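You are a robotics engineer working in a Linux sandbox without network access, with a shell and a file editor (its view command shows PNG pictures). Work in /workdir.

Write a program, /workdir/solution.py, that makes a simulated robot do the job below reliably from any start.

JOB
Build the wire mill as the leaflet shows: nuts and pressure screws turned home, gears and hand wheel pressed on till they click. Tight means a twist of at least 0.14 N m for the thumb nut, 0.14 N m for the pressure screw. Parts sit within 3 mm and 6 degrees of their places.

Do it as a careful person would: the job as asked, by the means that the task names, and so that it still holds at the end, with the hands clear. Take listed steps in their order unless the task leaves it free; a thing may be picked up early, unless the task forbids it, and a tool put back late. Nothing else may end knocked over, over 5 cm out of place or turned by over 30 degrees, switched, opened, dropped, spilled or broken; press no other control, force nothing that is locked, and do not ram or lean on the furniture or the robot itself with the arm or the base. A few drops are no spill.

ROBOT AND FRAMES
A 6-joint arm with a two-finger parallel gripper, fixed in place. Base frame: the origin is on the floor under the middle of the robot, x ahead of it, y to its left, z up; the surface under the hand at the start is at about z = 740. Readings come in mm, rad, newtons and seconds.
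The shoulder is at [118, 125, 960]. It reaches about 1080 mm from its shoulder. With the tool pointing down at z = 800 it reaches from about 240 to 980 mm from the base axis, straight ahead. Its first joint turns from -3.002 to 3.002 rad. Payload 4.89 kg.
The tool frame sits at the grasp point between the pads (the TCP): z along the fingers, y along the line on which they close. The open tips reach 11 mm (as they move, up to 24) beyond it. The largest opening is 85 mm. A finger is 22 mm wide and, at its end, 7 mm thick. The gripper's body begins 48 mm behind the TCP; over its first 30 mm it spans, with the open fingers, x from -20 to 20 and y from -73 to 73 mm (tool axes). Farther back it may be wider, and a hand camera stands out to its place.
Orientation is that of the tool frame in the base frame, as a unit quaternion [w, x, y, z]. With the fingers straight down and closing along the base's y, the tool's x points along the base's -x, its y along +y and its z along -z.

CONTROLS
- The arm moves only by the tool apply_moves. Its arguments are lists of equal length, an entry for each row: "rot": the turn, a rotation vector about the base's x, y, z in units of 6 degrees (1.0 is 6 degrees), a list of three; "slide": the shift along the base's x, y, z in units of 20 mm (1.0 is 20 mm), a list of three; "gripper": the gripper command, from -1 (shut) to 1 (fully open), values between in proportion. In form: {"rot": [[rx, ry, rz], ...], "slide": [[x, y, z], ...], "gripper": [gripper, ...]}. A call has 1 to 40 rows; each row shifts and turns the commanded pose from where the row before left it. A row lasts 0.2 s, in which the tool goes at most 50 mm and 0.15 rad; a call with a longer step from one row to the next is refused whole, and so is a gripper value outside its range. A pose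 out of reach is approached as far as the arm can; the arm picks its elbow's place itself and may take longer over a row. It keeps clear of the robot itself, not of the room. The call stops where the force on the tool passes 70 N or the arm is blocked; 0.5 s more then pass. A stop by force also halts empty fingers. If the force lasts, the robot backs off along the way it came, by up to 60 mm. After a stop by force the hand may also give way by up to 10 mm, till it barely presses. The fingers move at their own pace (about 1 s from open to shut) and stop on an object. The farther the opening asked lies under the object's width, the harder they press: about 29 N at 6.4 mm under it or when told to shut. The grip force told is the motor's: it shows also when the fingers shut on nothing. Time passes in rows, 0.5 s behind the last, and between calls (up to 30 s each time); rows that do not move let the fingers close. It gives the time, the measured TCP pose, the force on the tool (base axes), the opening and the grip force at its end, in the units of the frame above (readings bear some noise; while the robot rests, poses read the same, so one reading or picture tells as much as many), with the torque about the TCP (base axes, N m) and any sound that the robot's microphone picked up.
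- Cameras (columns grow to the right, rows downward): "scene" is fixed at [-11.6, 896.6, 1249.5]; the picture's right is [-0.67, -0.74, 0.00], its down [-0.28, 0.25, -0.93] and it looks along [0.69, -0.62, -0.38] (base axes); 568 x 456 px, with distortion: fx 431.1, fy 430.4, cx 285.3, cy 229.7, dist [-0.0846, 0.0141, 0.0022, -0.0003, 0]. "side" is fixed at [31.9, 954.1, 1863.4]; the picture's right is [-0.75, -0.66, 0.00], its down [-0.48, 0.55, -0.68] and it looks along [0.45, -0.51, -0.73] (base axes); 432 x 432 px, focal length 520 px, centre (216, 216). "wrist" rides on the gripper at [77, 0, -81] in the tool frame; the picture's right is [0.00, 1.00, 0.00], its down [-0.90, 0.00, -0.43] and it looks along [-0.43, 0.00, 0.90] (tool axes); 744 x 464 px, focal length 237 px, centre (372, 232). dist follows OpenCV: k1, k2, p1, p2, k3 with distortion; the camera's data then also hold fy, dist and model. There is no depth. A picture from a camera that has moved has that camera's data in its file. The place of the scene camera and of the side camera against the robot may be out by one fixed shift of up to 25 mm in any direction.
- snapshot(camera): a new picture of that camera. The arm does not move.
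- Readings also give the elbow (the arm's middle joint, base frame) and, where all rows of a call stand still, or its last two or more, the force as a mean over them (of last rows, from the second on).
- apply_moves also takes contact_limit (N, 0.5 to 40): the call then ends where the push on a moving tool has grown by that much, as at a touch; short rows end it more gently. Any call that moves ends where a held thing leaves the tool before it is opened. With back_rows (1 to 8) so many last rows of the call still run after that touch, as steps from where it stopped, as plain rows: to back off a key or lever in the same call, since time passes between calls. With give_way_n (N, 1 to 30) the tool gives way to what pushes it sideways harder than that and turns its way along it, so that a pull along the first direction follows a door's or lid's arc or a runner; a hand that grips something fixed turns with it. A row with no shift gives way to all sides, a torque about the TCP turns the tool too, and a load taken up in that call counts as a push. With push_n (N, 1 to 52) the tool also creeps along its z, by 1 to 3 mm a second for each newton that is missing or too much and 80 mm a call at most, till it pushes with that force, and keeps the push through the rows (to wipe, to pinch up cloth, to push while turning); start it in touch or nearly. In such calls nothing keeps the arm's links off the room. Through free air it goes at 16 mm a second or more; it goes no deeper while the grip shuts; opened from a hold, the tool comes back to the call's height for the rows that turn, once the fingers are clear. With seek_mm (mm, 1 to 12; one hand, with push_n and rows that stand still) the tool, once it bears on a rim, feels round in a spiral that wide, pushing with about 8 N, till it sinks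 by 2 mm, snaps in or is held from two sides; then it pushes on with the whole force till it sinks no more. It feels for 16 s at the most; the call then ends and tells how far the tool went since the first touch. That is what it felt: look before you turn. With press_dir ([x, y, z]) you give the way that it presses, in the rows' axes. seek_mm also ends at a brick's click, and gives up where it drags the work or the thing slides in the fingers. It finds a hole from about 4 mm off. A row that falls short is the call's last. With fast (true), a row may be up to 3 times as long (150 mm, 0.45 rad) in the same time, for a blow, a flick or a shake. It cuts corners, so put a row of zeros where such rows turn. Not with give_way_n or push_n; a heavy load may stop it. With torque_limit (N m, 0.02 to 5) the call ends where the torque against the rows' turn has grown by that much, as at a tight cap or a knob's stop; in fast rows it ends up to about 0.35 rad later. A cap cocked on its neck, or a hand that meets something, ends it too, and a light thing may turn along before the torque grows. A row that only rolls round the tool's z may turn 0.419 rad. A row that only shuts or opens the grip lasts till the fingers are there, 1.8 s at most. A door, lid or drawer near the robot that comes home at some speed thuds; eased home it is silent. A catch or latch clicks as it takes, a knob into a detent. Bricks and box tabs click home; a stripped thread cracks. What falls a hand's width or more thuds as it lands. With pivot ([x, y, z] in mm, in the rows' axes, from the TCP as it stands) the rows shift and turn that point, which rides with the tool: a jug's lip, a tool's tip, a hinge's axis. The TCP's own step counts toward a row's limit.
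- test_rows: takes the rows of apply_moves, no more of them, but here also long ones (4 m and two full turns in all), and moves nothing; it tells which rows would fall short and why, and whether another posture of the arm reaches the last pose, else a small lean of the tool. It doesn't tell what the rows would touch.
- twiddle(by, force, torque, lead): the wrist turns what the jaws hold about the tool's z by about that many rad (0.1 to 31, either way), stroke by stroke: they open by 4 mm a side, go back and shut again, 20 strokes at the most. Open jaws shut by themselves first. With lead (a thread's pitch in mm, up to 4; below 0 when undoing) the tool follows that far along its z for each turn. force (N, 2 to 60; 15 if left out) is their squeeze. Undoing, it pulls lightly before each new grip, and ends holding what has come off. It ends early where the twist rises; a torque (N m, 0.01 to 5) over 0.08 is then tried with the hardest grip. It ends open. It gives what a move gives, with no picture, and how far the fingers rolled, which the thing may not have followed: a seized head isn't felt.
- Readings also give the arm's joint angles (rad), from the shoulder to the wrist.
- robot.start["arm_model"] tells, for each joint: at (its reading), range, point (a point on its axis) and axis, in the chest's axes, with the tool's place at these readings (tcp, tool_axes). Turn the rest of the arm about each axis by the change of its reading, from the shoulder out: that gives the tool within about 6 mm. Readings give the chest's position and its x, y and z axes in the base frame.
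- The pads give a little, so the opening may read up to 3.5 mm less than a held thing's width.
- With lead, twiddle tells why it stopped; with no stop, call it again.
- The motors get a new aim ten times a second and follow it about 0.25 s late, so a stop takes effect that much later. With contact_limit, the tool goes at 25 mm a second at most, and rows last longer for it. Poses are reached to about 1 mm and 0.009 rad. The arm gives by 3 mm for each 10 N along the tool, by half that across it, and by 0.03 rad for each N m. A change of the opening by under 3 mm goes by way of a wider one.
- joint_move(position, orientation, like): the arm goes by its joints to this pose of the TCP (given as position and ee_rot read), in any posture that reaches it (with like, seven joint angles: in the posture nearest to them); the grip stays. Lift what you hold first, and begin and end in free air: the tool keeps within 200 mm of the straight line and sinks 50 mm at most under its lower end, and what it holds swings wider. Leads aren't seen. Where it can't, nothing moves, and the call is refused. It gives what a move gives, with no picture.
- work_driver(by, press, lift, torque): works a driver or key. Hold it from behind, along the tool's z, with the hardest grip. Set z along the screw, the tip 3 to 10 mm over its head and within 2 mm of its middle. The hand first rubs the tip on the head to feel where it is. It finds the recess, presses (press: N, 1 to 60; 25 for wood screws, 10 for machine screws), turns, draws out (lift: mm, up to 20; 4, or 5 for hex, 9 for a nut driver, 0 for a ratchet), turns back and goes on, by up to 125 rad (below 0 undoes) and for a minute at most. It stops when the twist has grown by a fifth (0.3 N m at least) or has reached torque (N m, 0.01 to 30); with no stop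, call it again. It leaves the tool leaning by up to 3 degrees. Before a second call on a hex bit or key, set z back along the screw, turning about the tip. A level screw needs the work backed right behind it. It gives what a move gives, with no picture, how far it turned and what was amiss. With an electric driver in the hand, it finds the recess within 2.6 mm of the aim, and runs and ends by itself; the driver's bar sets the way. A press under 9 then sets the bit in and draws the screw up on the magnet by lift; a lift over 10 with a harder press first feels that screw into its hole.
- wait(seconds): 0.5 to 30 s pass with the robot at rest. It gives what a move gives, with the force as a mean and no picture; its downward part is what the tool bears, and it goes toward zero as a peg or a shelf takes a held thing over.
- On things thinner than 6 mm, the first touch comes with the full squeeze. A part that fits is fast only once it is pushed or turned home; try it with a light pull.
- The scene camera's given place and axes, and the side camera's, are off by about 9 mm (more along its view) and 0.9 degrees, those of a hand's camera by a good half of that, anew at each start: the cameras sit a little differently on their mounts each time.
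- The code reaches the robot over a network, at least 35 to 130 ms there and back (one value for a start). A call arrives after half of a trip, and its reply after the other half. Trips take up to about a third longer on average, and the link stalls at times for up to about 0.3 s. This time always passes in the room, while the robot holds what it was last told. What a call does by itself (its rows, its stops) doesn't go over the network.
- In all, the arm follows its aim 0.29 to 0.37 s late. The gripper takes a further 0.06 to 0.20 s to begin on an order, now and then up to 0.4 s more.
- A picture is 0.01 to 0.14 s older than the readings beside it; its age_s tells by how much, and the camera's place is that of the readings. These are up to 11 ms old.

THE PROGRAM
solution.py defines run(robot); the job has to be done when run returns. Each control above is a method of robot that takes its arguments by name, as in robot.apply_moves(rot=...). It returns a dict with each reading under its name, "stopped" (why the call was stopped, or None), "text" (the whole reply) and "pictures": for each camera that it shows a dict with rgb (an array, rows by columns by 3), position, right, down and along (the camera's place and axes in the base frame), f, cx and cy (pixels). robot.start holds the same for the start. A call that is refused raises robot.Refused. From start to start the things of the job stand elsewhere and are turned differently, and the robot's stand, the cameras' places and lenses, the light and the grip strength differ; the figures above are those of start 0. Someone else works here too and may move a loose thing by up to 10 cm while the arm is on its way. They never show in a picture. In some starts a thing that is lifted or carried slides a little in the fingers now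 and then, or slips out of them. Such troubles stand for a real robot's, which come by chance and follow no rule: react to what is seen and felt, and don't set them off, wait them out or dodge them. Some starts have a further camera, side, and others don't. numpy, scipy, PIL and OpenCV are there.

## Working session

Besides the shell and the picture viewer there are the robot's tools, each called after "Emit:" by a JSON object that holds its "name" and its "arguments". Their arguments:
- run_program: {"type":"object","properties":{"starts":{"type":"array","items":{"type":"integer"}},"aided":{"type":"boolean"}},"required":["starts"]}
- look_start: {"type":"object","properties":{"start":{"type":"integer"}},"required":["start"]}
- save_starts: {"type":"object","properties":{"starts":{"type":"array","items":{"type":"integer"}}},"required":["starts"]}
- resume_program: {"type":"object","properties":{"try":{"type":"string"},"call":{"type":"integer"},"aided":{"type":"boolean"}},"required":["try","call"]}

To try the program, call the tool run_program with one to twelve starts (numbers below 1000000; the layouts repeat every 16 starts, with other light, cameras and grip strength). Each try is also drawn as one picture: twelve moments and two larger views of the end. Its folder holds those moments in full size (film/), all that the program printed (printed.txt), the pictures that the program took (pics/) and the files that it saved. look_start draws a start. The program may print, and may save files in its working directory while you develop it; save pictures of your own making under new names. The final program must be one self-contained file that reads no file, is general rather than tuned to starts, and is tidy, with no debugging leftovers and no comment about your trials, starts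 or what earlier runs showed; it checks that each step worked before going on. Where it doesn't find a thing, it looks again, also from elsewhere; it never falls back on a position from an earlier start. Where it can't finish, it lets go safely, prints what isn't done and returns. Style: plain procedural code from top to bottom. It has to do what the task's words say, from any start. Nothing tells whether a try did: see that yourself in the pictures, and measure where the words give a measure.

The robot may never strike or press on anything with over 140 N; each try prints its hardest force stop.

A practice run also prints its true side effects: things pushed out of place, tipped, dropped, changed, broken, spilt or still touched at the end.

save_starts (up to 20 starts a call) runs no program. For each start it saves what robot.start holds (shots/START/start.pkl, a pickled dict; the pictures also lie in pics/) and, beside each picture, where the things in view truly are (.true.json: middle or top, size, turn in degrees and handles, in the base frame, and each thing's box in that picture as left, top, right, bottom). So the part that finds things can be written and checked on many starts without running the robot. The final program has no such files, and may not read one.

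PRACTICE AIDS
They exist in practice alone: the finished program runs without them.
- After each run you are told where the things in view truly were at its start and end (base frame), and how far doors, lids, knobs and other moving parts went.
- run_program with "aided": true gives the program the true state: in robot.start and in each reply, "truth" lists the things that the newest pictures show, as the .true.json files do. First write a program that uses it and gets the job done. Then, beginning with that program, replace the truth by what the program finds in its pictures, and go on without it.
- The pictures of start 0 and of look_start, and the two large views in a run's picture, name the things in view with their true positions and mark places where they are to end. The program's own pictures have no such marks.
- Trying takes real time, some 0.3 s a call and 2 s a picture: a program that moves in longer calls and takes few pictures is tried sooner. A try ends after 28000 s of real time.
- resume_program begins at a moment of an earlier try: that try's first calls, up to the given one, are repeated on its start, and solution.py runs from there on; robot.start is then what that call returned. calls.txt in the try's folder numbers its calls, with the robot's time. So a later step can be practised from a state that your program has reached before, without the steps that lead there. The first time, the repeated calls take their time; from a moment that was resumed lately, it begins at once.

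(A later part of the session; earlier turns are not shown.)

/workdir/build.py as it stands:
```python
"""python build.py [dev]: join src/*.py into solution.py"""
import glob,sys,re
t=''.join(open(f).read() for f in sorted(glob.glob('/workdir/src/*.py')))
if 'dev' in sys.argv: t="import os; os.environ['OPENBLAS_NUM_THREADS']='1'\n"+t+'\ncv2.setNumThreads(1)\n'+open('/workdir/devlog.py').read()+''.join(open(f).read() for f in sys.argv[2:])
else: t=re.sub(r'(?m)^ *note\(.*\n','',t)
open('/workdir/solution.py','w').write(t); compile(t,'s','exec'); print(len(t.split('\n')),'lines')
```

```bash
cd /workdir && ls && wc -l src/*.py devlog.py build.py
```

```text
__pycache__
ba.py
build.py
collect.py
dev.py
devlog.py
geo.py
mdl.py
mont.py
pics
pr.sh
runs
shots
solution.py
src
start0
tmp
xl2.py
xlib.py
   11 src/0_head.py
  160 src/a_arm.py
  222 src/b_shapes.py
  261 src/c_sight.py
   41 src/d_find.py
  206 src/e_parts.py
  156 src/f_survey.py
  233 src/g_plan.py
   26 src/h_steps.py
  205 src/i_look.py
  248 src/j_work.py
   38 devlog.py
    6 build.py
 1813 total
```

```bash
cd /workdir && cat src/0_head.py src/a_arm.py src/b_shapes.py
```

```text
"""Builds the wire mill from its parts, as the leaflet shows."""
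from functools import cache
from itertools import combinations, product
from types import SimpleNamespace as Bag

import cv2
import numpy as np
from scipy.linalg import block_diag
from scipy.optimize import least_squares
from scipy.spatial import ConvexHull
from scipy.spatial.transform import Rotation

# ---------------------------------------------------------------- poses
# Poses are 4x4 matrices in mm. Once the mill is found, all of them are in the mill's frame: the origin is
# under the middle of the mill on the mat, x points away from the robot and y runs along the rolls.

X, Y, Z = np.eye(3)
DOWN = np.diag([-1.0, 1.0, -1.0])
S = Bag()  # the robot's state and what is known about the bench


class Trouble(Exception):
    """A step did not work out; the message says why."""


def turn(axis, degrees):
    return Rotation.from_rotvec(np.asarray(axis, float) * np.radians(degrees)).as_matrix()


def rotvec(R):
    return Rotation.from_matrix(R).as_rotvec()


def pose(p=(0, 0, 0), R=np.eye(3)):
    T = np.eye(4)
    T[:3, :3], T[:3, 3] = R, p
    return T


def inv(T):
    return pose(-T[:3, :3].T @ T[:3, 3], T[:3, :3].T)


def apply(T, points):
    return np.asarray(points, float) @ T[:3, :3].T + T[:3, 3]


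def shifted(T, by):
    return pose(by) @ T


def unit(v):
    return v / (np.linalg.norm(v, axis=-1, keepdims=True) + 1e-12)


def angle(a, b):
    return np.degrees(np.arccos(np.clip(unit(a) @ unit(b), -1, 1)))


def tilt(T):
    """How far tool poses are from pointing straight down, in degrees."""
    return np.degrees(np.arccos(np.clip(-T[..., 2, 2], -1, 1)))


def apart(A, B):
    """Distance in mm and angle in degrees between two poses."""
    return np.linalg.norm(A[:3, 3] - B[:3, 3]), np.degrees(np.linalg.norm(rotvec(A[:3, :3] @ B[:3, :3].T)))


def swing(a, b):
    """The shortest rotation that takes direction a to direction b."""
    axis = np.cross(a, b)
    if np.linalg.norm(axis) < 1e-9:
        axis = np.cross(a, [0.6, 0.48, 0.64])
    return turn(unit(axis), angle(a, b))


def hand(yaw, lean=0.0):
    """Tool axes pointing down, leaning away from the camera's side by lean and turned by yaw."""
    return turn(Z, yaw) @ turn(Y, -lean) @ DOWN


# ---------------------------------------------------------------- the arm

def measure_arm(start):
    model = start["arm_model"]
    point, axis = np.array(model["point"]), np.array(model["axis"])

    def link(i, j):
        return np.linalg.norm(np.cross(point[j] - point[i], axis[1]))

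    S.arm = Bag(base=point[0] + start["chest position"], side=(point[6] - point[0]) @ axis[1],
                stretch=link(1, 3) + link(3, 4), wrist=(point[6] - point[5]) @ -axis[5],
                tool=np.linalg.norm(point[6] - model["tcp"]) + (point[6] - point[5]) @ axis[6],
                roll=model["range"][6][1])


def joints(T):
    """The arm's posture at tool poses: spare reach in mm, angles in rad, and the places of its wrist and elbow."""
    T = S.mill @ T
    x, z = T[..., :3, 0], T[..., :3, 2]
    c = T[..., :3, 3] - S.arm.tool * z - S.arm.base
    base = np.arctan2(c[..., 1], c[..., 0]) - np.arcsin(np.minimum(1, S.arm.side / np.hypot(c[..., 0], c[..., 1])))
    n = np.stack([-np.sin(base), np.cos(base), 0 * base], axis=-1)
    e = unit(np.cross(z, n))
    end = c - S.arm.side * n - S.arm.wrist * e
    spare = S.arm.stretch - np.linalg.norm(end, axis=-1)
    rise = np.sqrt(np.maximum(0, spare * (2 * S.arm.stretch - spare)))[..., None] / 2
    return Bag(spare=spare, base=base, bend=np.arccos(np.clip(np.sum(z * n, -1), -1, 1)),
               roll=np.arctan2(np.sum(np.cross(-e, x) * z, -1), np.sum(-e * x, -1)),
               chain=[c, c - S.arm.wrist * e, end, end / 2 + rise * np.cross(unit(end), n)])


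def reachable(T):
    j = joints(T)
    return (j.spare > 10) & (j.spare < 600) & (abs(j.bend - np.pi / 2) < 1.15) & (abs(j.roll) < S.arm.roll - 0.15)


def unwound_yaw(T):
    """The tool's yaw in degrees, counted on as the wrist is wound."""
    j, R = joints(T), swing(T[:3, 2], -Z) @ T[:3, :3]
    near = np.degrees(j.base - j.roll - np.arctan2(S.mill[1, 0], S.mill[0, 0]))
    return near + (np.degrees(np.arctan2(-R[0, 1], R[1, 1])) - near + 180) % 360 - 180


def between(A, B, step, degrees):
    """Poses from A on to B: a straight line, with the wrist turning the way that its range allows."""
    a, b = unwound_yaw(A), unwound_yaw(B)
    la, lb = rotvec(swing(-Z, A[:3, 2])), rotvec(swing(-Z, B[:3, 2]))
    spin = np.hypot(b - a, np.degrees(np.linalg.norm(lb - la)))
    n = int(max(1, np.ceil(apart(A, B)[0] / step), np.ceil(spin / degrees)))
    return [pose(A[:3, 3] + u * (B[:3, 3] - A[:3, 3]),
                 Rotation.from_rotvec(la + u * (lb - la)).as_matrix() @ hand(a + u * (b - a)))
            for u in np.arange(1, n + 1) / n]


def take(reply):
    """Keep the readings of a reply."""
    w, x, y, z = reply["ee_rot"]
    S.reply, S.gap = reply, reply["finger_gap"]
    S.tool = inv(S.mill) @ pose(reply["position"], Rotation.from_quat([x, y, z, w]).as_matrix())
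    S.force = S.mill[:3, :3].T @ (reply.get("mean force") or reply["contact_force"])
    return reply["stopped"]


def follow(poses, gaps=None, **options):
    """Run one row for each pose, starting from the measured one. Returns why it stopped early, or None."""
    gaps = [S.asked] * len(poses) if gaps is None else gaps
    R, chain = S.mill[:3, :3], [S.tool] + list(poses)
    slide = [(R @ (B[:3, 3] - A[:3, 3]) / 20).round(6).tolist() for A, B in zip(chain, poses)]
    rot = [(R @ rotvec(B[:3, :3] @ A[:3, :3].T) / np.radians(6)).round(6).tolist() for A, B in zip(chain, poses)]
    gripper = [float(np.clip(gap / 42.5 - 1, -1, 1)) for gap in gaps]
    S.asked = gaps[-1]
    for i in range(0, len(poses), 40):
        rows = slice(i, i + 40)
        stopped = take(S.robot.apply_moves(slide=slide[rows], rot=rot[rows], gripper=gripper[rows], **options))
        if stopped:
            return stopped
    return None


def move(*goals, step=42.0, degrees=7.5, **options):
    """Go through the given poses in straight lines."""
    poses = []
    for A, B in zip([S.tool] + list(goals), goals):
        poses += between(A, B, step, degrees)
    return follow(poses, **options)


def grip(gap):
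    follow([S.tool], [gap])


# ---------------------------------------------------------------- shapes
# A shape is a set of convex solids, with points along its sharp edges and along the axes of its round sides.

TABLE = -12.0
BOARD = np.array([(-195, -380, TABLE), (105, 360, 0)])
BENCH = np.array([(-243, -700, TABLE), (420, 690, TABLE)])


def shape(step=2.5):
    return Bag(step=step, solids=[], outer=[], edges=[], sides=[])


def samples(s, length):
    n = max(1, round(length / s.step))
    return [((i + 0.5) / n, length / n) for i in range(n)]


def line(s, a, b):
    a, way = np.array(a, float), np.subtract(b, a)
    s.edges += [[*(a + u * way), *unit(way), size] for u, size in samples(s, np.linalg.norm(way))]


def arc(s, r, z, at=np.eye(4), start=0, end=360, share=1.0):
    for u, size in samples(s, r * np.radians(end - start)):
        out = turn(Z, start + u * (end - start))
        s.edges.append([*apply(at, r * out[:, 0] + z * Z), *at[:3, :3] @ out[:, 1], size * share])


def corners(low, high):
    return np.array(list(product(*zip(low, high))), float)


def box(s, low, high, edges=True):
    c = corners(low, high)
    s.solids.append(c)
    for a, b in combinations(c, 2):
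        if edges and np.count_nonzero(a - b) == 1:
            line(s, a, b)


def rod(s, r, z0, z1, at=np.eye(4), rims=None):
    ring = np.array([r * turn(Z, a)[:, 0] for a in range(0, 360, 20)])
    s.solids.append(apply(at, np.vstack([ring + z0 * Z, ring + z1 * Z])))
    for z in (z0, z1) if rims is None else rims:
        arc(s, r, z, at)
    s.sides += [[*apply(at, (z0 + u * (z1 - z0)) * Z), *at[:3, 2], side * r, size]
                for u, size in samples(s, z1 - z0) for side in (1, -1)]


def toothed(s, root, tip, z0, z1):
    rod(s, tip, z0, z1, rims=())
    s.solids[-1][:, :2] *= root / tip
    s.outer.append(s.solids[-1] * (tip / root, tip / root, 1))
    for r, z in product((root, tip), (z0, z1)):
        arc(s, r, z, share=0.35)


def planes_of(solids):
    """The faces of convex solids as an array of plane equations, 20 for each solid."""
    return np.array([np.resize(np.unique(ConvexHull(c).equations.round(5), axis=0), (20, 4)) for c in solids])


def surface(solids, step):
    points = []
    for c in solids:
        for a, b, d in c[ConvexHull(c).simplices]:
            n = int(max(np.linalg.norm([b - a, d - a, d - b], axis=1)) / step * 1.5) + 1
            i, j = np.triu_indices(n + 1)
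            points.append(a + np.outer(i / n, b - a) + np.outer((n - j) / n, d - a))
    points = np.vstack(points)
    return points[np.unique((points / step).round(), axis=0, return_index=True)[1]]


def finish(s, **more):
    s.edges, s.sides = np.reshape(s.edges, (-1, 7)), np.reshape(s.sides, (-1, 8))
    solids = s.solids + s.outer
    s.planes, s.bulk = planes_of(s.solids), planes_of(solids)
    s.skin = surface(solids, max(2.5, s.step * 0.6) if s.step < 10 else 40)
    s.hull = np.vstack(solids)[ConvexHull(np.vstack(solids)).vertices]
    s.radius = np.linalg.norm(s.hull, axis=1).max()
    s.sketches, s.probes = {}, s.skin[np.linspace(0, len(s.skin) - 1, 32).astype(int)] * 0.9
    vars(s).update(more)
    return s


def block_shape(height, notches):
    """A slider with an H-shaped plan; notches holds 1 for a half bore on top and -1 for one below."""
    s, h, r = shape(), height / 2, 7.4
    half_bore = pose(R=turn(Y, 90))
    for sx, sy in product((1, -1), (1, -1)):
        plan = np.array([(0, 12.4), (8.5, 12.4), (8.5, 16.8), (11.3, 16.8)]) * (sx, sy)
        box(s, (*plan[1], -h), (*plan[3], h), edges=False)
        for p in plan[1:]:
            line(s, (*p, -h), (*p, h))
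        for side in (1, -1):
            path = [*plan, (11.3 * sx, r * sy * (side in notches))] + [(0, r * sy)] * (side in notches)
            for a, b in zip(path, path[1:]):
                line(s, (*a, side * h), (*b, side * h))
    for side, x in product(notches, (11.3, -11.3)):
        arc(s, r, x, shifted(half_bore, side * (h + 0.4) * Z), 93 - 90 * side - 180, 87 - 90 * side)
    cuts = [(-12.4, 0), (-r, 0), (-5.2, 4.9), (0, 7), (5.2, 4.9), (r, 0), (12.4, 0)]
    for pair in zip(cuts, cuts[1:]):
        s.solids.append(np.array([(x, y, side * (h - depth * (side in notches)))
                                  for x in (11.3, -11.3) for y, depth in pair for side in (1, -1)]))
    return s


def frame_shape():
    s = shape(5)
    box(s, (-53.5, -64, 0), (53.5, 64, 11))
    box(s, (-26, -34, 11), (26, 34, 28))
    for sy in (1, -1):
        box(s, (-13, 34 * sy, 11), (13, 50 * sy, 33.5), edges=False)
        for y in (34, 50):
            line(s, (-13, y * sy, 33.5), (13, y * sy, 33.5))
        for sx in (1, -1):
            box(s, (13 * sx, 34 * sy, 11), (29 * sx, 50 * sy, 110.4))
            r, top = (3, 136) if sx == sy else (2.5, 117.5)
            rod(s, r, 110.4, top, pose((21 * sx, 42 * sy, 0)), rims=[top])
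    return s


def board_shape():
    s = shape(12)
    box(s, BOARD[0], BOARD[1], edges=False)
    mat = [(-192, -377, 0), (102, -377, 0), (102, 357, 0), (-192, 357, 0)]
    for a, b in zip(mat, mat[1:] + mat):
        line(s, a, b)
    return s


def holder_shape(dx, dy, height):
    s = shape(5)
    box(s, (-dx, -dy, 0), (dx, dy, height))
    return s


def leaflet_shape():
    """The leaflet on its stand, with the origin in the middle of its lower edge."""
    s, top = shape(10), turn(Y, -60) @ (303 * X)
    s.solids.append(np.array([p + y * Y for p in (0 * X, 4 * X, top, top + 4 * X) for y in (-214, 214)]))
    box(s, (2, -214, 0), (190, 214, 2), edges=False)
    return s


def pad_edges():
    """Edge rows of the wide open finger pads, in the tool frame."""
    s = shape(2)
    for side in (1, -1):
        line(s, (-7, 42.5 * side, 10.45), (7, 42.5 * side, 10.45))
        for x, y in ((-10.3, 42.5), (10.8, 44.35), (10.8, 49.55)):
            line(s, (x, y * side, -22), (x, y * side, 5))
    return np.array(s.edges)


def nut_shape():
    s = shape(2)
    rod(s, 11.0, -3, 6.8)
    rod(s, 7, -6.8, -3)
    for z in (-6.8, 6.8):
        arc(s, 3.1, z)
    return s


def plate_shape():
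    s = shape(4)
    box(s, (-28.9, -53.7, -10), (28.9, 53.7, -0.4))
    rod(s, 8, -0.4, 21.5)
    rod(s, 4.8, 21.5, 39)
    for x, y, z in product((-21, 0, 21), (-42, 42), (-10, -0.4)):
        arc(s, 3.3 if x else 4.36, z, pose((x, y, 0)))
    return s


def roll_shape(steps):
    """A roll with its gear end along z; steps gives the radius and the end of each seat."""
    s, z = shape(3.5), 54.5
    rod(s, 16, -29, 29)
    rod(s, 7, -54.5, -29)
    rod(s, 7, 29, z)
    for r, end in steps:
        rod(s, r, z, end)
        z = end
    return s


def gear_shape():
    s = shape()
    toothed(s, 15, 17.9, -7, 7)
    for z in (-7, 7):
        arc(s, 5.7, z)
    return s


def wheel_shape():
    s = shape(4)
    rod(s, 35.7, -3.3, 2.7)
    rod(s, 11.1, -6.2, 9.6)
    rod(s, 3.7, 2.7, 22, pose((30.2, 0, 0)), rims=())
    rod(s, 5.2, 22, 36.4, pose((30.2, 0, 0)), rims=[36.4])
    for z in (-6.2, 9.6):
        arc(s, 4.2, z)
    return s


def screw_shape():
    s = shape(3)
    toothed(s, 24.7, 27.2, -5, 5)
    rod(s, 8.9, 5, 6.4, rims=[6.4])
    rod(s, 4, -40.2, -5)
    return s


def pinion_shape():
    s = shape()
    toothed(s, 14.4, 17, -18, -8.3)
    rod(s, 8.8, -8.3, 19.5)
    rod(s, 4, -28, 28, pose((0, 0, 12.8), turn(Y, 90)))
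    arc(s, 5, -18)
    return s
```

```bash
cd /workdir && cat src/c_sight.py src/d_find.py src/e_parts.py
```

```text
# ---------------------------------------------------------------- the hand

def tip_reach(gap):
    """How far the fingertips stand out beyond the TCP."""
    return np.sqrt(57.1 ** 2 - (gap / 2 - 5) ** 2) - 32.7


def hand_boxes(gap, closed=None):
    """Boxes round the hand as (low, high) corners in the tool frame, taking in the way from gap to closed."""
    closed = gap if closed is None else closed
    inner, h, t = closed / 2, gap / 2, tip_reach(closed)
    finger = [((-11, inner, t - 38), (11, h + 7.3, t)), ((-7.5, inner + 7, t - 38), (7.5, h + 13.7, t - 6.3)),
              ((-14, inner, t - 60), (14, h + 15, t - 38)), ((-14, inner, t - 60), (14, h + 32, t - 43)),
              ((-17, max(inner, 6), -62), (17, min(75, h + 46), t - 58)), ((-19.5, 6, -92), (19.5, 75, -62))]
    other = [((a[0], -b[1], a[2]), (b[0], -a[1], b[2])) for a, b in finger]
    return np.array(other + finger + [((-15, -42, -101), (15, 42, -48)), ((-38, -40, -200), (38, 40, -101)),
                                      ((-54, -18, -118), (-31, 18, -82)), ((37, -16, -125), (97, 16, -82))])


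def carried(planes, T):
    """Plane equations taken along by a pose."""
    normals = planes[..., :3] @ T[:3, :3].T
    return np.concatenate([normals, planes[..., 3:] - (normals @ T[:3, 3])[..., None]], axis=-1)


# ---------------------------------------------------------------- pictures and edges

def view_of(picture):
    """A picture of the wrist camera with what is needed to measure in it."""
    axes = Rotation.from_matrix(np.transpose([picture[k] for k in ("right", "down", "along")])).as_matrix()
    rgb = np.asarray(picture["rgb"], np.uint8)
    tones = cv2.GaussianBlur(np.sqrt(rgb.astype(np.float32) + 8) * 2000, (0, 0), 0.6).astype(np.uint16)
    return Bag(rig=pose(picture["position"], axes), tool=S.mill @ S.tool, rgb=rgb, tones=tones, f=picture["f"],
               centre=np.array([picture["cx"], picture["cy"]]) - 0.5, size=np.array(rgb.shape[1::-1]),
               fingers=[corners(*b) for b in hand_boxes(S.gap)[:-3]])


def snapshot():
    return view_of(S.robot.snapshot(camera="wrist")["pictures"]["wrist"])


def camera(view):
    return inv(S.mill) @ view.rig @ S.mount


def project(view, points):
    """Pixels and depths of points."""
    c = apply(inv(camera(view)), points)
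    depth = np.maximum(c[..., 2], 1.0)
    return c[..., :2] / depth[..., None] * view.f + view.centre, depth


def hidden(planes, points, eye, skin=0.15):
    """Which points have one of the solids between them and the eye."""
    flat = planes.reshape(-1, 4).T.astype(np.float32)
    a = (np.float32(points) @ flat[:3] + flat[3] + np.float32(skin)).reshape(len(points), *planes.shape[:2])
    b = (np.float32(eye - points) @ flat[:3] + np.float32(1e-6)).reshape(a.shape)
    t = -a / np.where(b == 0, np.float32(1e-9), b)
    return (np.where(b < 0, t, 0).max(2) < np.where(b >= 0, t, 1).min(2)).any(1)


def outline(s, eye):
    """The edge points of a shape that an eye sees, in the shape's frame: places, directions and lengths."""
    centre, axis, r = s.sides[:, :3], s.sides[:, 3:6], s.sides[:, 6:7]
    out = eye - centre - axis * np.sum((eye - centre) * axis, axis=1, keepdims=True)
    k = abs(r) / (np.linalg.norm(out, axis=1, keepdims=True) + 1e-9)
    limb = centre + abs(r) * k * unit(out) + r * np.sqrt(abs(1 - k * k)) * np.cross(axis, unit(out))
    rows = np.vstack([s.edges, np.hstack([limb, axis, s.sides[:, 7:]])[k[:, 0] < 1]])
    return rows[~hidden(s.planes, rows[:, :3], eye)]


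def screens(view, centre, radius, but):
    """The solids of the hand and of other things that may hide something round a centre."""
    if not hasattr(view, "planes"):
        view.planes = planes_of(view.fingers)
    eye = camera(view)[:3, 3]
    planes = [carried(view.planes, inv(S.mill) @ view.tool)]
    for thing in S.things:
        if thing is not but and thing.pose is not None:
            p = thing.pose[:3, 3]
            along = np.clip((p - eye) @ unit(centre - eye), 0, np.linalg.norm(centre - eye))
            if np.linalg.norm(eye + along * unit(centre - eye) - p) < radius + thing.shape.radius:
                planes.append(carried(thing.shape.planes, thing.pose))
    return np.vstack(planes)


def seen_edges(s, T, view, but):
    """The rows of outline that show in a view when the shape stands at T."""
    eye = camera(view)[:3, 3]
    rows = outline(s, apply(inv(T), eye))
    uv, depth = project(view, apply(T, rows[:, :3]))
    rows = rows[(depth > 30) & (uv > 4).all(1) & (uv < view.size - 5).all(1)]
    return rows[~hidden(screens(view, T[:3, 3], s.radius, but), apply(T, rows[:, :3]), eye, 0.6)]


def find_edges(view, uv, normal, span):
    """Look across each predicted edge for the real one: its offset in pixels, its contrast and how well it runs."""
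    steps = np.arange(-span - 1, span + 1.01, 0.5)
    along = normal[:, ::-1] * (1, -1)
    grid = uv[:, None, None] + steps[:, None, None] * normal[:, None, None] + [[-1], [0], [1]] * along[:, None, None]
    strip = cv2.remap(view.tones, np.float32(grid).reshape(len(uv), -1, 2), None, cv2.INTER_CUBIC,
                      borderMode=cv2.BORDER_REPLICATE).reshape(len(uv), -1, 3, 3).astype(np.float32) / 100
    mean = (strip[:, :, 0] + strip[:, :, 1] + strip[:, :, 2]) / 3
    slope = np.linalg.norm(mean[:, 2:] - mean[:, :-2], axis=2)
    peaks = slope[:, 1:-1] * ((slope[:, 1:-1] >= slope[:, :-2]) & (slope[:, 1:-1] > slope[:, 2:]))
    i, n = (np.sqrt(peaks) * np.exp(-(steps[2:-2] / span) ** 2)).argmax(1), np.arange(len(uv))
    a, b, c = slope[n, i], slope[n, i + 1], slope[n, i + 2]
    offset = steps[i + 2] + 0.5 * np.clip(0.5 * (a - c) / np.minimum(a - 2 * b + c, -1e-6), -1, 1)
    across = np.linalg.norm(strip[n, i + 2, 2] - strip[n, i + 2, 0], axis=1) / 2
    return offset, peaks[n, i], b * b / (b * b + 4 * across * across + 1e-6)


def measure(view, rows, T, span):
    """Compare edge rows of a shape at T with a view."""
    points = apply(T, rows[:, :3])
    uv, depth = project(view, points)
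    run = (project(view, points + 0.1 * rows[:, 3:6] @ T[:3, :3].T)[0] - uv) * 10
    normal = unit(run[:, ::-1] * (-1, 1))
    offset, contrast, straight = find_edges(view, uv, normal, span)
    R = camera(view)[:3, :3]
    pull = np.c_[normal * view.f, -np.sum(normal * (uv - view.centre), axis=1)] / depth[:, None] @ R.T
    return Bag(points=points, uv=uv, pull=pull, offset=offset, contrast=contrast, straight=straight,
               pixels=np.linalg.norm(run, axis=1) * rows[:, 6])


def nudge(T, step):
    return pose(T[:3, 3] + step[:3], Rotation.from_rotvec(step[3:]).as_matrix() @ T[:3, :3])


def best_step(J, measured, span, gone):
    """The robust least squares step onto measured edges, held back by the way that is gone already."""
    offset, step = np.concatenate([m.offset for m in measured]), np.zeros(len(gone))
    weight = np.concatenate([np.minimum(m.pixels, 5) * m.straight / (1 + 100 / (m.contrast ** 2 + 1e-6))
                             for m in measured])
    for k in (0.6, 0.4, 0.3, 0.2, 0.2):
        JW = J.T * (weight / (1 + ((offset - J @ step) / (k * span)) ** 2))
        step = np.linalg.solve(JW @ J + np.eye(len(gone)), JW @ offset - gone)
    return step


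def fit(s, T, views, spans=(4, 3, 2, 1.5), slack=(5, 5, 5, 15, 15, 15), axes=np.eye(3), but=None):
    """Move a shape onto its edges in the views. slack: how far it may be from T, in mm and degrees along axes."""
    basis, gone = block_diag(axes, axes) * np.r_[slack[:3], np.radians(slack[3:])], np.zeros(6)
    for i, span in enumerate(spans):
        if i % 3 == 0:
            seen = [(view, rows) for view in views for rows in [seen_edges(s, T, view, but)] if len(rows) > 3]
        if not seen:
            break
        measured = [measure(view, rows, T, span) for view, rows in seen]
        J = np.vstack([np.hstack([m.pull, np.cross(m.points - T[:3, 3], m.pull)]) for m in measured])
        step = best_step(J @ basis, measured, span, gone)
        T, gone = nudge(T, basis @ step), gone + step
    return T


def agreement(s, T, views, but=None):
    """How many pixels of a shape's edges should show in the views, and how many of them do."""
    due = found = 0.0
    for view in views:
        rows = seen_edges(s, T, view, but)
        if len(rows):
            m = measure(view, rows, T, 2)
            due += m.pixels.sum()
            found += m.pixels @ (m.straight * m.contrast ** 2 / (m.contrast ** 2 + 25) / (1 + (m.offset / 0.9) ** 4))
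    return due, found


# ---------------------------------------------------------------- searching for a shape

SPIRAL = np.array([turn(Z, 137.508 * i) @ turn(Y, np.degrees(np.arccos(1 - (i + 0.5) / 60))) @ Z for i in range(120)])


def sketch(s, k):
    """64 evenly spread edge rows of a shape, as seen from the k-th direction of SPIRAL."""
    if k not in s.sketches:
        rows = outline(s, SPIRAL[k] * max(220, 2 * s.radius))
        total = np.cumsum(rows[:, 6])
        s.sketches[k] = np.c_[rows[np.searchsorted(total, (np.arange(64) + 0.5) / 64 * total[-1]), :6],
                              np.full(64, total[-1] / 64)]
    return s.sketches[k]


def edge_maps(view, middle, half, cell):
    """How much each cell round a pixel looks like an edge, for 8 directions of its normal."""
    size = int(2 * half * cell) + 1
    crop = cv2.warpAffine(view.tones, np.c_[np.eye(2), half * cell - middle], (size, size),
                          borderMode=cv2.BORDER_REPLICATE).astype(np.float32) / 100
    gx, gy = cv2.Sobel(crop, -1, 1, 0) / 8, cv2.Sobel(crop, -1, 0, 1) / 8
    xx, xy, yy = [cv2.GaussianBlur(g.sum(2), (0, 0), 0.6) for g in (gx * gx, gx * gy, gy * gy)]
    maps, disc = [], np.ones((int(cell / 1.5) * 2 + 1,) * 2, np.uint8)
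    for a in np.arange(8) * np.pi / 8:
        c, s = float(np.cos(a)), float(np.sin(a))
        across = c * c * xx + 2 * c * s * xy + s * s * yy
        edge = cv2.GaussianBlur(cv2.dilate(across / (across + 6 * (xx + yy - across) + 40), disc), (0, 0), 0.5 * cell)
        edge = cv2.warpAffine(edge, np.c_[np.eye(2) / cell, [0, 0]], (2 * half + 1,) * 2)
        maps.append(edge - 0.5 * cv2.GaussianBlur(edge, (0, 0), 3) - 0.15)
    return np.array(maps)


def stuff_map(view, middle, half, cell):
    """How much each cell round a pixel stands out from the mat or the table."""
    stuff = np.float32(view.bare * (view.stuff.sum(2) / 255 - 0.7))
    return cv2.warpAffine(stuff, np.c_[np.eye(2) * 2 / cell, half - (middle - 0.5) / cell], (2 * half + 1,) * 2)


def search(s, views, poses, shifts, keep=5):
    """Try every pose with every shift in the views; returns the best few that differ from each other."""
    poses, scores = np.array(poses), np.zeros((len(poses), len(shifts)), np.float32)
    R, middle = poses[:, :3, :3], poses[:, :3, 3].mean(0)
    for view in views:
        towards = np.einsum("hij,hi->hj", R, camera(view)[:3, 3] - poses[:, :3, 3])
        rows = np.array([sketch(s, k) for k in (towards @ SPIRAL.T).argmax(1)])
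        points = np.hstack([rows[..., :3], np.tile(s.probes, (len(R), 1, 1))]) @ R.transpose(0, 2, 1)
        points += poses[:, None, :3, 3]
        uv, (centre, depth) = project(view, points)[0], project(view, middle)
        run = (project(view, points[:, :64] + 0.1 * rows[..., 3:6] @ R.transpose(0, 2, 1))[0] - uv[:, :64]) * 10
        cell = np.clip(s.radius / 16 * view.f / depth, 1, 4)
        cells, moves = (uv - centre) / cell, (project(view, middle + shifts)[0] - centre) / cell
        moves = np.clip(moves, -40, 40).round().astype(int)
        cells = np.clip(cells, -70, 70).round().astype(int)
        half = abs(cells).max() + abs(moves).max() + 1
        n = 2 * half + 1
        inner = stuff_map(view, centre, half, cell) if hasattr(view, "stuff") else np.zeros((n, n), np.float32)
        maps = np.append(edge_maps(view, centre, half, cell), inner)
        bins = (np.arctan2(run[..., 0], -run[..., 1]) * 8 / np.pi).round().astype(int) % 8
        bins = np.pad(bins, ((0, 0), (0, 32)), constant_values=8)
        index = ((bins * n + cells[..., 1] + half) * n + cells[..., 0] + half).astype(np.int32)
        moves, back = np.unique((moves @ (1, n)).astype(np.int32), return_inverse=True)
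        weight = np.pad(np.linalg.norm(run, axis=2) * rows[..., 6], ((0, 0), (0, 32)), "mean")
        weight = np.float32(weight * ((uv > 0) & (uv < view.size)).all(2))
        for h in range(len(poses)):
            scores[h] += (weight[h] @ maps.take(index[h, :, None] + moves))[back]
    best = []
    for h in np.argsort(-scores.max(1)):
        T = shifted(poses[h], shifts[scores[h].argmax()])
        if all(mismatch(s, T, other) > 0.25 * s.radius for other in best):
            best.append(T)
        if len(best) == keep:
            break
    return best


def grid(reach, step, heights=(0,)):
    steps = np.arange(-round(reach / step), round(reach / step) + 1) * step
    return np.array([(x, y, z) for x in steps for y in steps for z in heights if np.hypot(x, y) <= reach + step / 2])


def twin(s, T, near):
    """Of the poses that look the same as T, the one that is turned least from near."""
    if s.round:
        options = [swing(near[:3, 2], T[:3, :3] @ F[:, 2]) @ near[:3, :3] for F in s.twins]
    else:
        options = [T[:3, :3] @ F for F in s.twins]
    return pose(T[:3, 3], max(options, key=lambda R: np.sum(R * near[:3, :3])))


def mismatch(s, A, B):
    """The farthest that a corner of a shape moves between two poses."""
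    return np.linalg.norm(apply(twin(s, A, B), s.hull) - apply(B, s.hull), axis=1).max()


# ---------------------------------------------------------------- finding the mill

HALF_TURNS = [np.eye(3), turn(Z, 180), turn(X, 180), turn(Y, 180)]
FRAME = finish(frame_shape(), round=False, twins=HALF_TURNS[:2])
MAT = finish(board_shape())
SEAT = np.repeat([4, 0.015], 3)  # how far a camera may sit off its given place, in mm and rad


def align(views):
    """Set the mill's place and the wrist camera's seat roughly, so that all views of the mill's frame agree."""
    marks, mill = [], S.mill
    for view in views:
        T = search(FRAME, [view], [np.eye(4)], grid(30, 2.5), 1)[0]
        T = fit(FRAME, T, [view], (8, 6, 4, 3, 2), (15, 15, 15, 3, 3, 3))
        marks.append(project(view, apply(T, FRAME.skin[::200]))[0])

    def errors(x):
        S.mill, S.mount = mill @ pose(x[:3], turn(Z, x[3])), nudge(np.eye(4), x[4:] * SEAT)
        return np.r_[np.ravel([project(v, FRAME.skin[::200])[0] - uv for v, uv in zip(views, marks)]), x[4:]]

    errors(least_squares(errors, np.zeros(10), loss="soft_l1").x)


def calibrate(views, spans):
    """Refine the mill's place and the camera's seat on the edges of the frame, the mat and the finger pads."""
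    seen = [(v, seen_edges(s, np.eye(4), v, None), False) for v in views for s in (FRAME, MAT)]
    seen += [(v, pad_edges(), True) for v in views]
    for span in spans:
        measured, J = [], []
        for view, rows, in_hand in [entry for entry in seen if len(entry[1])]:
            m, C = measure(view, rows, inv(S.mill) @ view.tool if in_hand else np.eye(4), span), camera(view)
            of_mill = np.c_[m.pull, np.cross(m.points, m.pull)[:, 2] / 50] * (not in_hand) * 20
            of_seat = -np.c_[m.pull @ C[:3, :3], np.cross(m.points - C[:3, 3], m.pull) @ C[:3, :3]] * SEAT
            measured.append(m)
            J.append(np.c_[of_mill, of_seat])
        gone = np.r_[np.zeros(4), np.r_[S.mount[:3, 3], rotvec(S.mount[:3, :3])] / SEAT]
        step = best_step(np.vstack(J), measured, span, gone)
        S.mill = S.mill @ pose(step[:3] * 20, turn(Z, np.degrees(step[3] * 0.4)))
        S.mount = S.mount @ nudge(np.eye(4), step[4:] * SEAT)


# ---------------------------------------------------------------- the parts and how they may lie

def distinct(s, rotations, degrees):
    """Those of the rotations that make the shape look different from each other."""
    kept = np.zeros((0, 3, 3))
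    for R in rotations:
        same = R @ np.array(s.twins)
        close = kept[:, :, 2] @ same[:, :, 2].T if s.round else (np.einsum("aij,bij->ab", kept, same) - 1) / 2
        if not (close > np.cos(np.radians(degrees))).any():
            kept = np.concatenate([kept, R[None]])
    return kept


def rests(s):
    """The directions in a shape that point up when it lies still on a level surface."""
    ups = []
    for up in -np.unique(ConvexHull(s.hull).equations[:, :3].round(4), axis=0):
        near = np.array([swing(Z, up) @ turn(Z, a) @ turn(X, 5) @ Z for a in range(0, 360, 30)] + [unit(up)])
        heights = ((s.mass - s.hull) @ near.T).max(0)
        if heights[-1] < heights.min() + 0.02:
            ups.append(unit(up))
    return np.array(ups)


def pinch(width, us, vs, azimuths=(0,), spin=1):
    """Ways to close the fingers across a part's z: the pads touch at the places (u, v), with v along z."""
    return Bag(width=width, patch=np.array(list(product(us, vs)), float), spin=spin,
               frames=[turn(Z, a - 90) for a in azimuths])


def across(radius, z0, z1):
    return pinch(2 * radius, [0], np.linspace(z0, z1, 9), range(0, 180, 30), 8)


def end_on(width, us, vs):
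    """The way to close the fingers along a part's z: the pads touch at the places (x, y)."""
    return Bag(**vars(pinch(width, us, vs)) | {"frames": [turn(X, -90)]})


def block_pinches(height):
    zs = np.linspace(1 - height / 2, height / 2 - 1, 7)
    return [pinch(22.6, (-15, -12, -9, 9, 12, 15), zs), pinch(33.6, (-10, 10), zs, [90]),
            end_on(height, range(-10, 11, 4), (-12, -9, 9, 12))]


def kind(s, colour, twins, pinches, round=False):
    finish(s, colour=colour, round=round, twins=[HALF_TURNS[i] for i in twins], pinches=pinches,
           enough=0.2 if s.outer else 0.3,
           mass=np.average([c.mean(0) for c in s.solids], axis=0, weights=[ConvexHull(c).volume for c in s.solids]))
    s.rests = rests(s)
    s.flat = distinct(s, [turn(Z, yaw) @ swing(up, Z) for up in s.rests for yaw in range(0, 360, 10)], 7)
    return s


def gear_kind():
    return kind(gear_shape(), "grey", [0, 2], [across(16, -7, 7), end_on(14, (-12, -7, 7, 12), (-7, 0, 7))], True)


KINDS = {"bearing": kind(block_shape(16.8, [1]), "gold", [0, 1], block_pinches(16.8)),
         "red block": kind(block_shape(32.5, [1, -1]), "red", [0, 1, 2, 3], block_pinches(32.5)),
         "black block": kind(block_shape(22.8, [-1]), "grey", [0, 1], block_pinches(22.8)),
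         "top plate": kind(plate_shape(), "blue", [0, 1],
                           [across(8, 0, 21), pinch(57.8, range(-20, 21, 4), (-9, -5, -1))]),
         "pinion": kind(pinion_shape(), "gold", [0, 1],
                        [across(8.8, -8, 19), across(15, -18, -8.5), pinch(56, (-3, 0, 3), (10, 13, 16))]),
         "thumb nut": kind(nut_shape(), "gold", [0], [across(11, -3, 6.8), end_on(13.6, (-5, 5), (-4, 0, 4))], True),
         "pressure screw": kind(screw_shape(), "grey", [0], [across(25, -5, 5)], True),
         "grooved roll": kind(roll_shape([(5.4, 72.9), (3.8, 90)]), "grey", [0], [across(16, -20, 20)], True),
         "plain roll": kind(roll_shape([(5.4, 69)]), "grey", [0], [across(16, -20, 20)], True),
         "white gear": gear_kind(),
         "black gear": gear_kind(),
         "hand wheel": kind(wheel_shape(), "grey", [0], [across(36, -4, 4)])}


def ground(points):
    """The height of the board or the table under points."""
    return np.where(within(points, BOARD), 0.0, TABLE)


def lowest(s, R):
    return (s.hull @ R[2]).min()


def levelled(s, T):
    """The same pose of a round shape, spun so that its x is level."""
    if not s.round or abs(T[2, 2]) > 0.999:
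        return T
    x = unit(np.cross(Z, T[:3, 2]))
    return pose(T[:3, 3], np.c_[x, np.cross(T[:3, 2], x), T[:3, 2]])


def standing(s, R, xy, level):
    return pose((xy[0], xy[1], level - lowest(s, R)), R)


def lying_flat(s, T, within):
    """The pose nearest to T in which the shape rests level on the board or the table, if one is that near."""
    ups = s.rests @ T[:3, :3].T
    up = ups[ups[:, 2].argmax()]
    if s.round:
        side = unit(np.cross(Z, T[:3, 2]) + 1e-6)
        leans = np.degrees(np.arccos(np.clip(s.rests[:, 2], -1, 1))) - angle(T[:3, 2], Z)
        up = turn(side, -leans[abs(leans).argmin()]) @ Z
    R = swing(up, Z) @ T[:3, :3]
    for level in (0, TABLE):
        flat = standing(s, R, T[:2, 3], level)
        if mismatch(s, flat, T) < within:
            return flat
    return None


def tilted_guesses(s, xy):
    """Poses that lean on a rim of the board, if one is near."""
    poses = []
    for (axis, out), (side, sign) in product(enumerate((X, Y)), enumerate((-1, 1))):
        if abs(xy[axis] - BOARD[side, axis] - 8 * sign) < s.radius + 4:
            poses += [standing(s, turn(np.cross(Z, sign * out), lean) @ R, xy, TABLE)
                      for lean in (18, 31, 44) for R in s.flat if s.round or abs(R[2, 2]) > 0.9]
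    return poses


def judge(s, T, views, but):
    """How well the views and the ground bear out a pose: a score that grows with the evidence, and a share."""
    due, found = agreement(s, T, views, but)
    points = apply(T, s.skin)
    sunk = min((ground(points) - points[:, 2]).max(), max(TABLE - points[:, 2].min(), buried(points)))
    doubt = (0.3 + 0.7 * ramp(filled(s, T, views), 0.1, 0.75)) / (1 + (max(0.0, sunk - 1) / 3) ** 2)
    doubt *= ramp(clash(s, T, but), 0.5, 0.15)
    return found * doubt - 0.35 * due, found * doubt / (due + 40)


def clash(s, T, but):
    """The share of a shape's inside that other parts take up."""
    inside = np.zeros(len(s.probes), bool)
    for thing in S.things:
        if thing is not but and not thing.fixed and thing.pose is not None and apart(thing.pose, T)[0] < 80:
            planes, points = thing.shape.bulk, apply(inv(thing.pose) @ T, s.probes)
            inside |= ((planes[..., :3] @ points.T + planes[..., 3:]).max(1) < 0).any(0)
    return inside.mean()


def filled(s, T, views):
    """The share of a shape's inside that stands out from the mat or the table in the views."""
    stuff = total = 3.0
    for view in [view for view in views if hasattr(view, "stuff")]:
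        index, inside = pixels_of(view, apply(T, s.probes))
        index = index[inside & view.bare.take(index)]
        stuff, total = stuff + view.stuff.reshape(-1, 4)[index].sum() / 255, total + len(index)
    return stuff / total


def buried(points):
    """How deep points reach into the board."""
    return np.minimum(points - (BOARD[0] - 50 * Z), BOARD[1] - points).min(1).max()


def settle(s, T, views, but=None, spans=(5, 4, 3, 2, 1.5)):
    """Fit a pose to the views, lying flat where that is as good. Returns its score, its share and the pose."""
    T = fit(s, T, views, spans, but=but)
    free, flat = (*judge(s, T, views, but), T), lying_flat(s, T, 3.0)
    if flat is None:
        return free
    flat = fit(s, flat, views, (2, 1.5), (3, 3, 1e-3, 1e-3, 1e-3, 10), but=but)
    score, share = judge(s, flat, views, but)
    return (max(score, free[0]), share, flat) if share > free[1] - 0.04 else free


def best_views(views, p, n, but=None):
    """The n views that show a place largest and from different sides."""
    marks, options, chosen = p + grid(10, 10), [], []
    for view in views:
        eye, (uv, depth) = camera(view)[:3, 3], project(view, marks)
        clear = (uv > 12).all(1) & (uv < view.size - 12).all(1) & (depth > 40)
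        if clear.mean() > 0.6:
            clear &= ~hidden(screens(view, p, 12, but), marks, eye)
            options.append([clear.mean() ** 3 / np.linalg.norm(eye - p), unit(eye - p), view, clear.mean()])
    options = [option for option in options if option[3] > 0.5]
    while options and len(chosen) < n:
        options.sort(key=lambda option: option[0])
        _, direction, view, _ = options.pop()
        chosen.append(view)
        for option in options:
            option[0] *= min(1, 0.5 + angle(option[1], direction) / 50)
    return chosen


def identify(s, p, views, anyhow=False, but=None):
    """The best pose for a shape near a point, as settle gives it. anyhow tries all turns and heights."""
    reach, step = 10 + s.radius / 8, s.radius / 11
    if anyhow:
        turns = distinct(s, [swing(up, Z) if yaw == 0 else turn(Z, yaw) @ swing(up, Z)
                             for up in SPIRAL for yaw in range(0, 360, 18)], 14)
        groups = [([pose(p, R) for R in turns], grid(reach - 2, 1.4 * step, np.arange(-3, 4) * 1.4 * step))]
    else:
        levels = np.unique(ground(p + grid(reach + 6, 4)))
        groups = [([standing(s, R, p, 0) for R in s.flat], grid(reach, step, levels)),
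                  (tilted_guesses(s, p), grid(reach, step))]
    ranked, best = [search(s, views[:3], poses, shifts, 10) for poses, shifts in groups if poses], None
    for rank in range(10):
        for result in [settle(s, guesses[rank], views, but) for guesses in ranked if rank < len(guesses)]:
            best = result if best is None or result[0] > best[0] else best
        if rank > 1 and not 0.7 * s.enough < best[1] < 1.8 * s.enough:
            break
    return best
```

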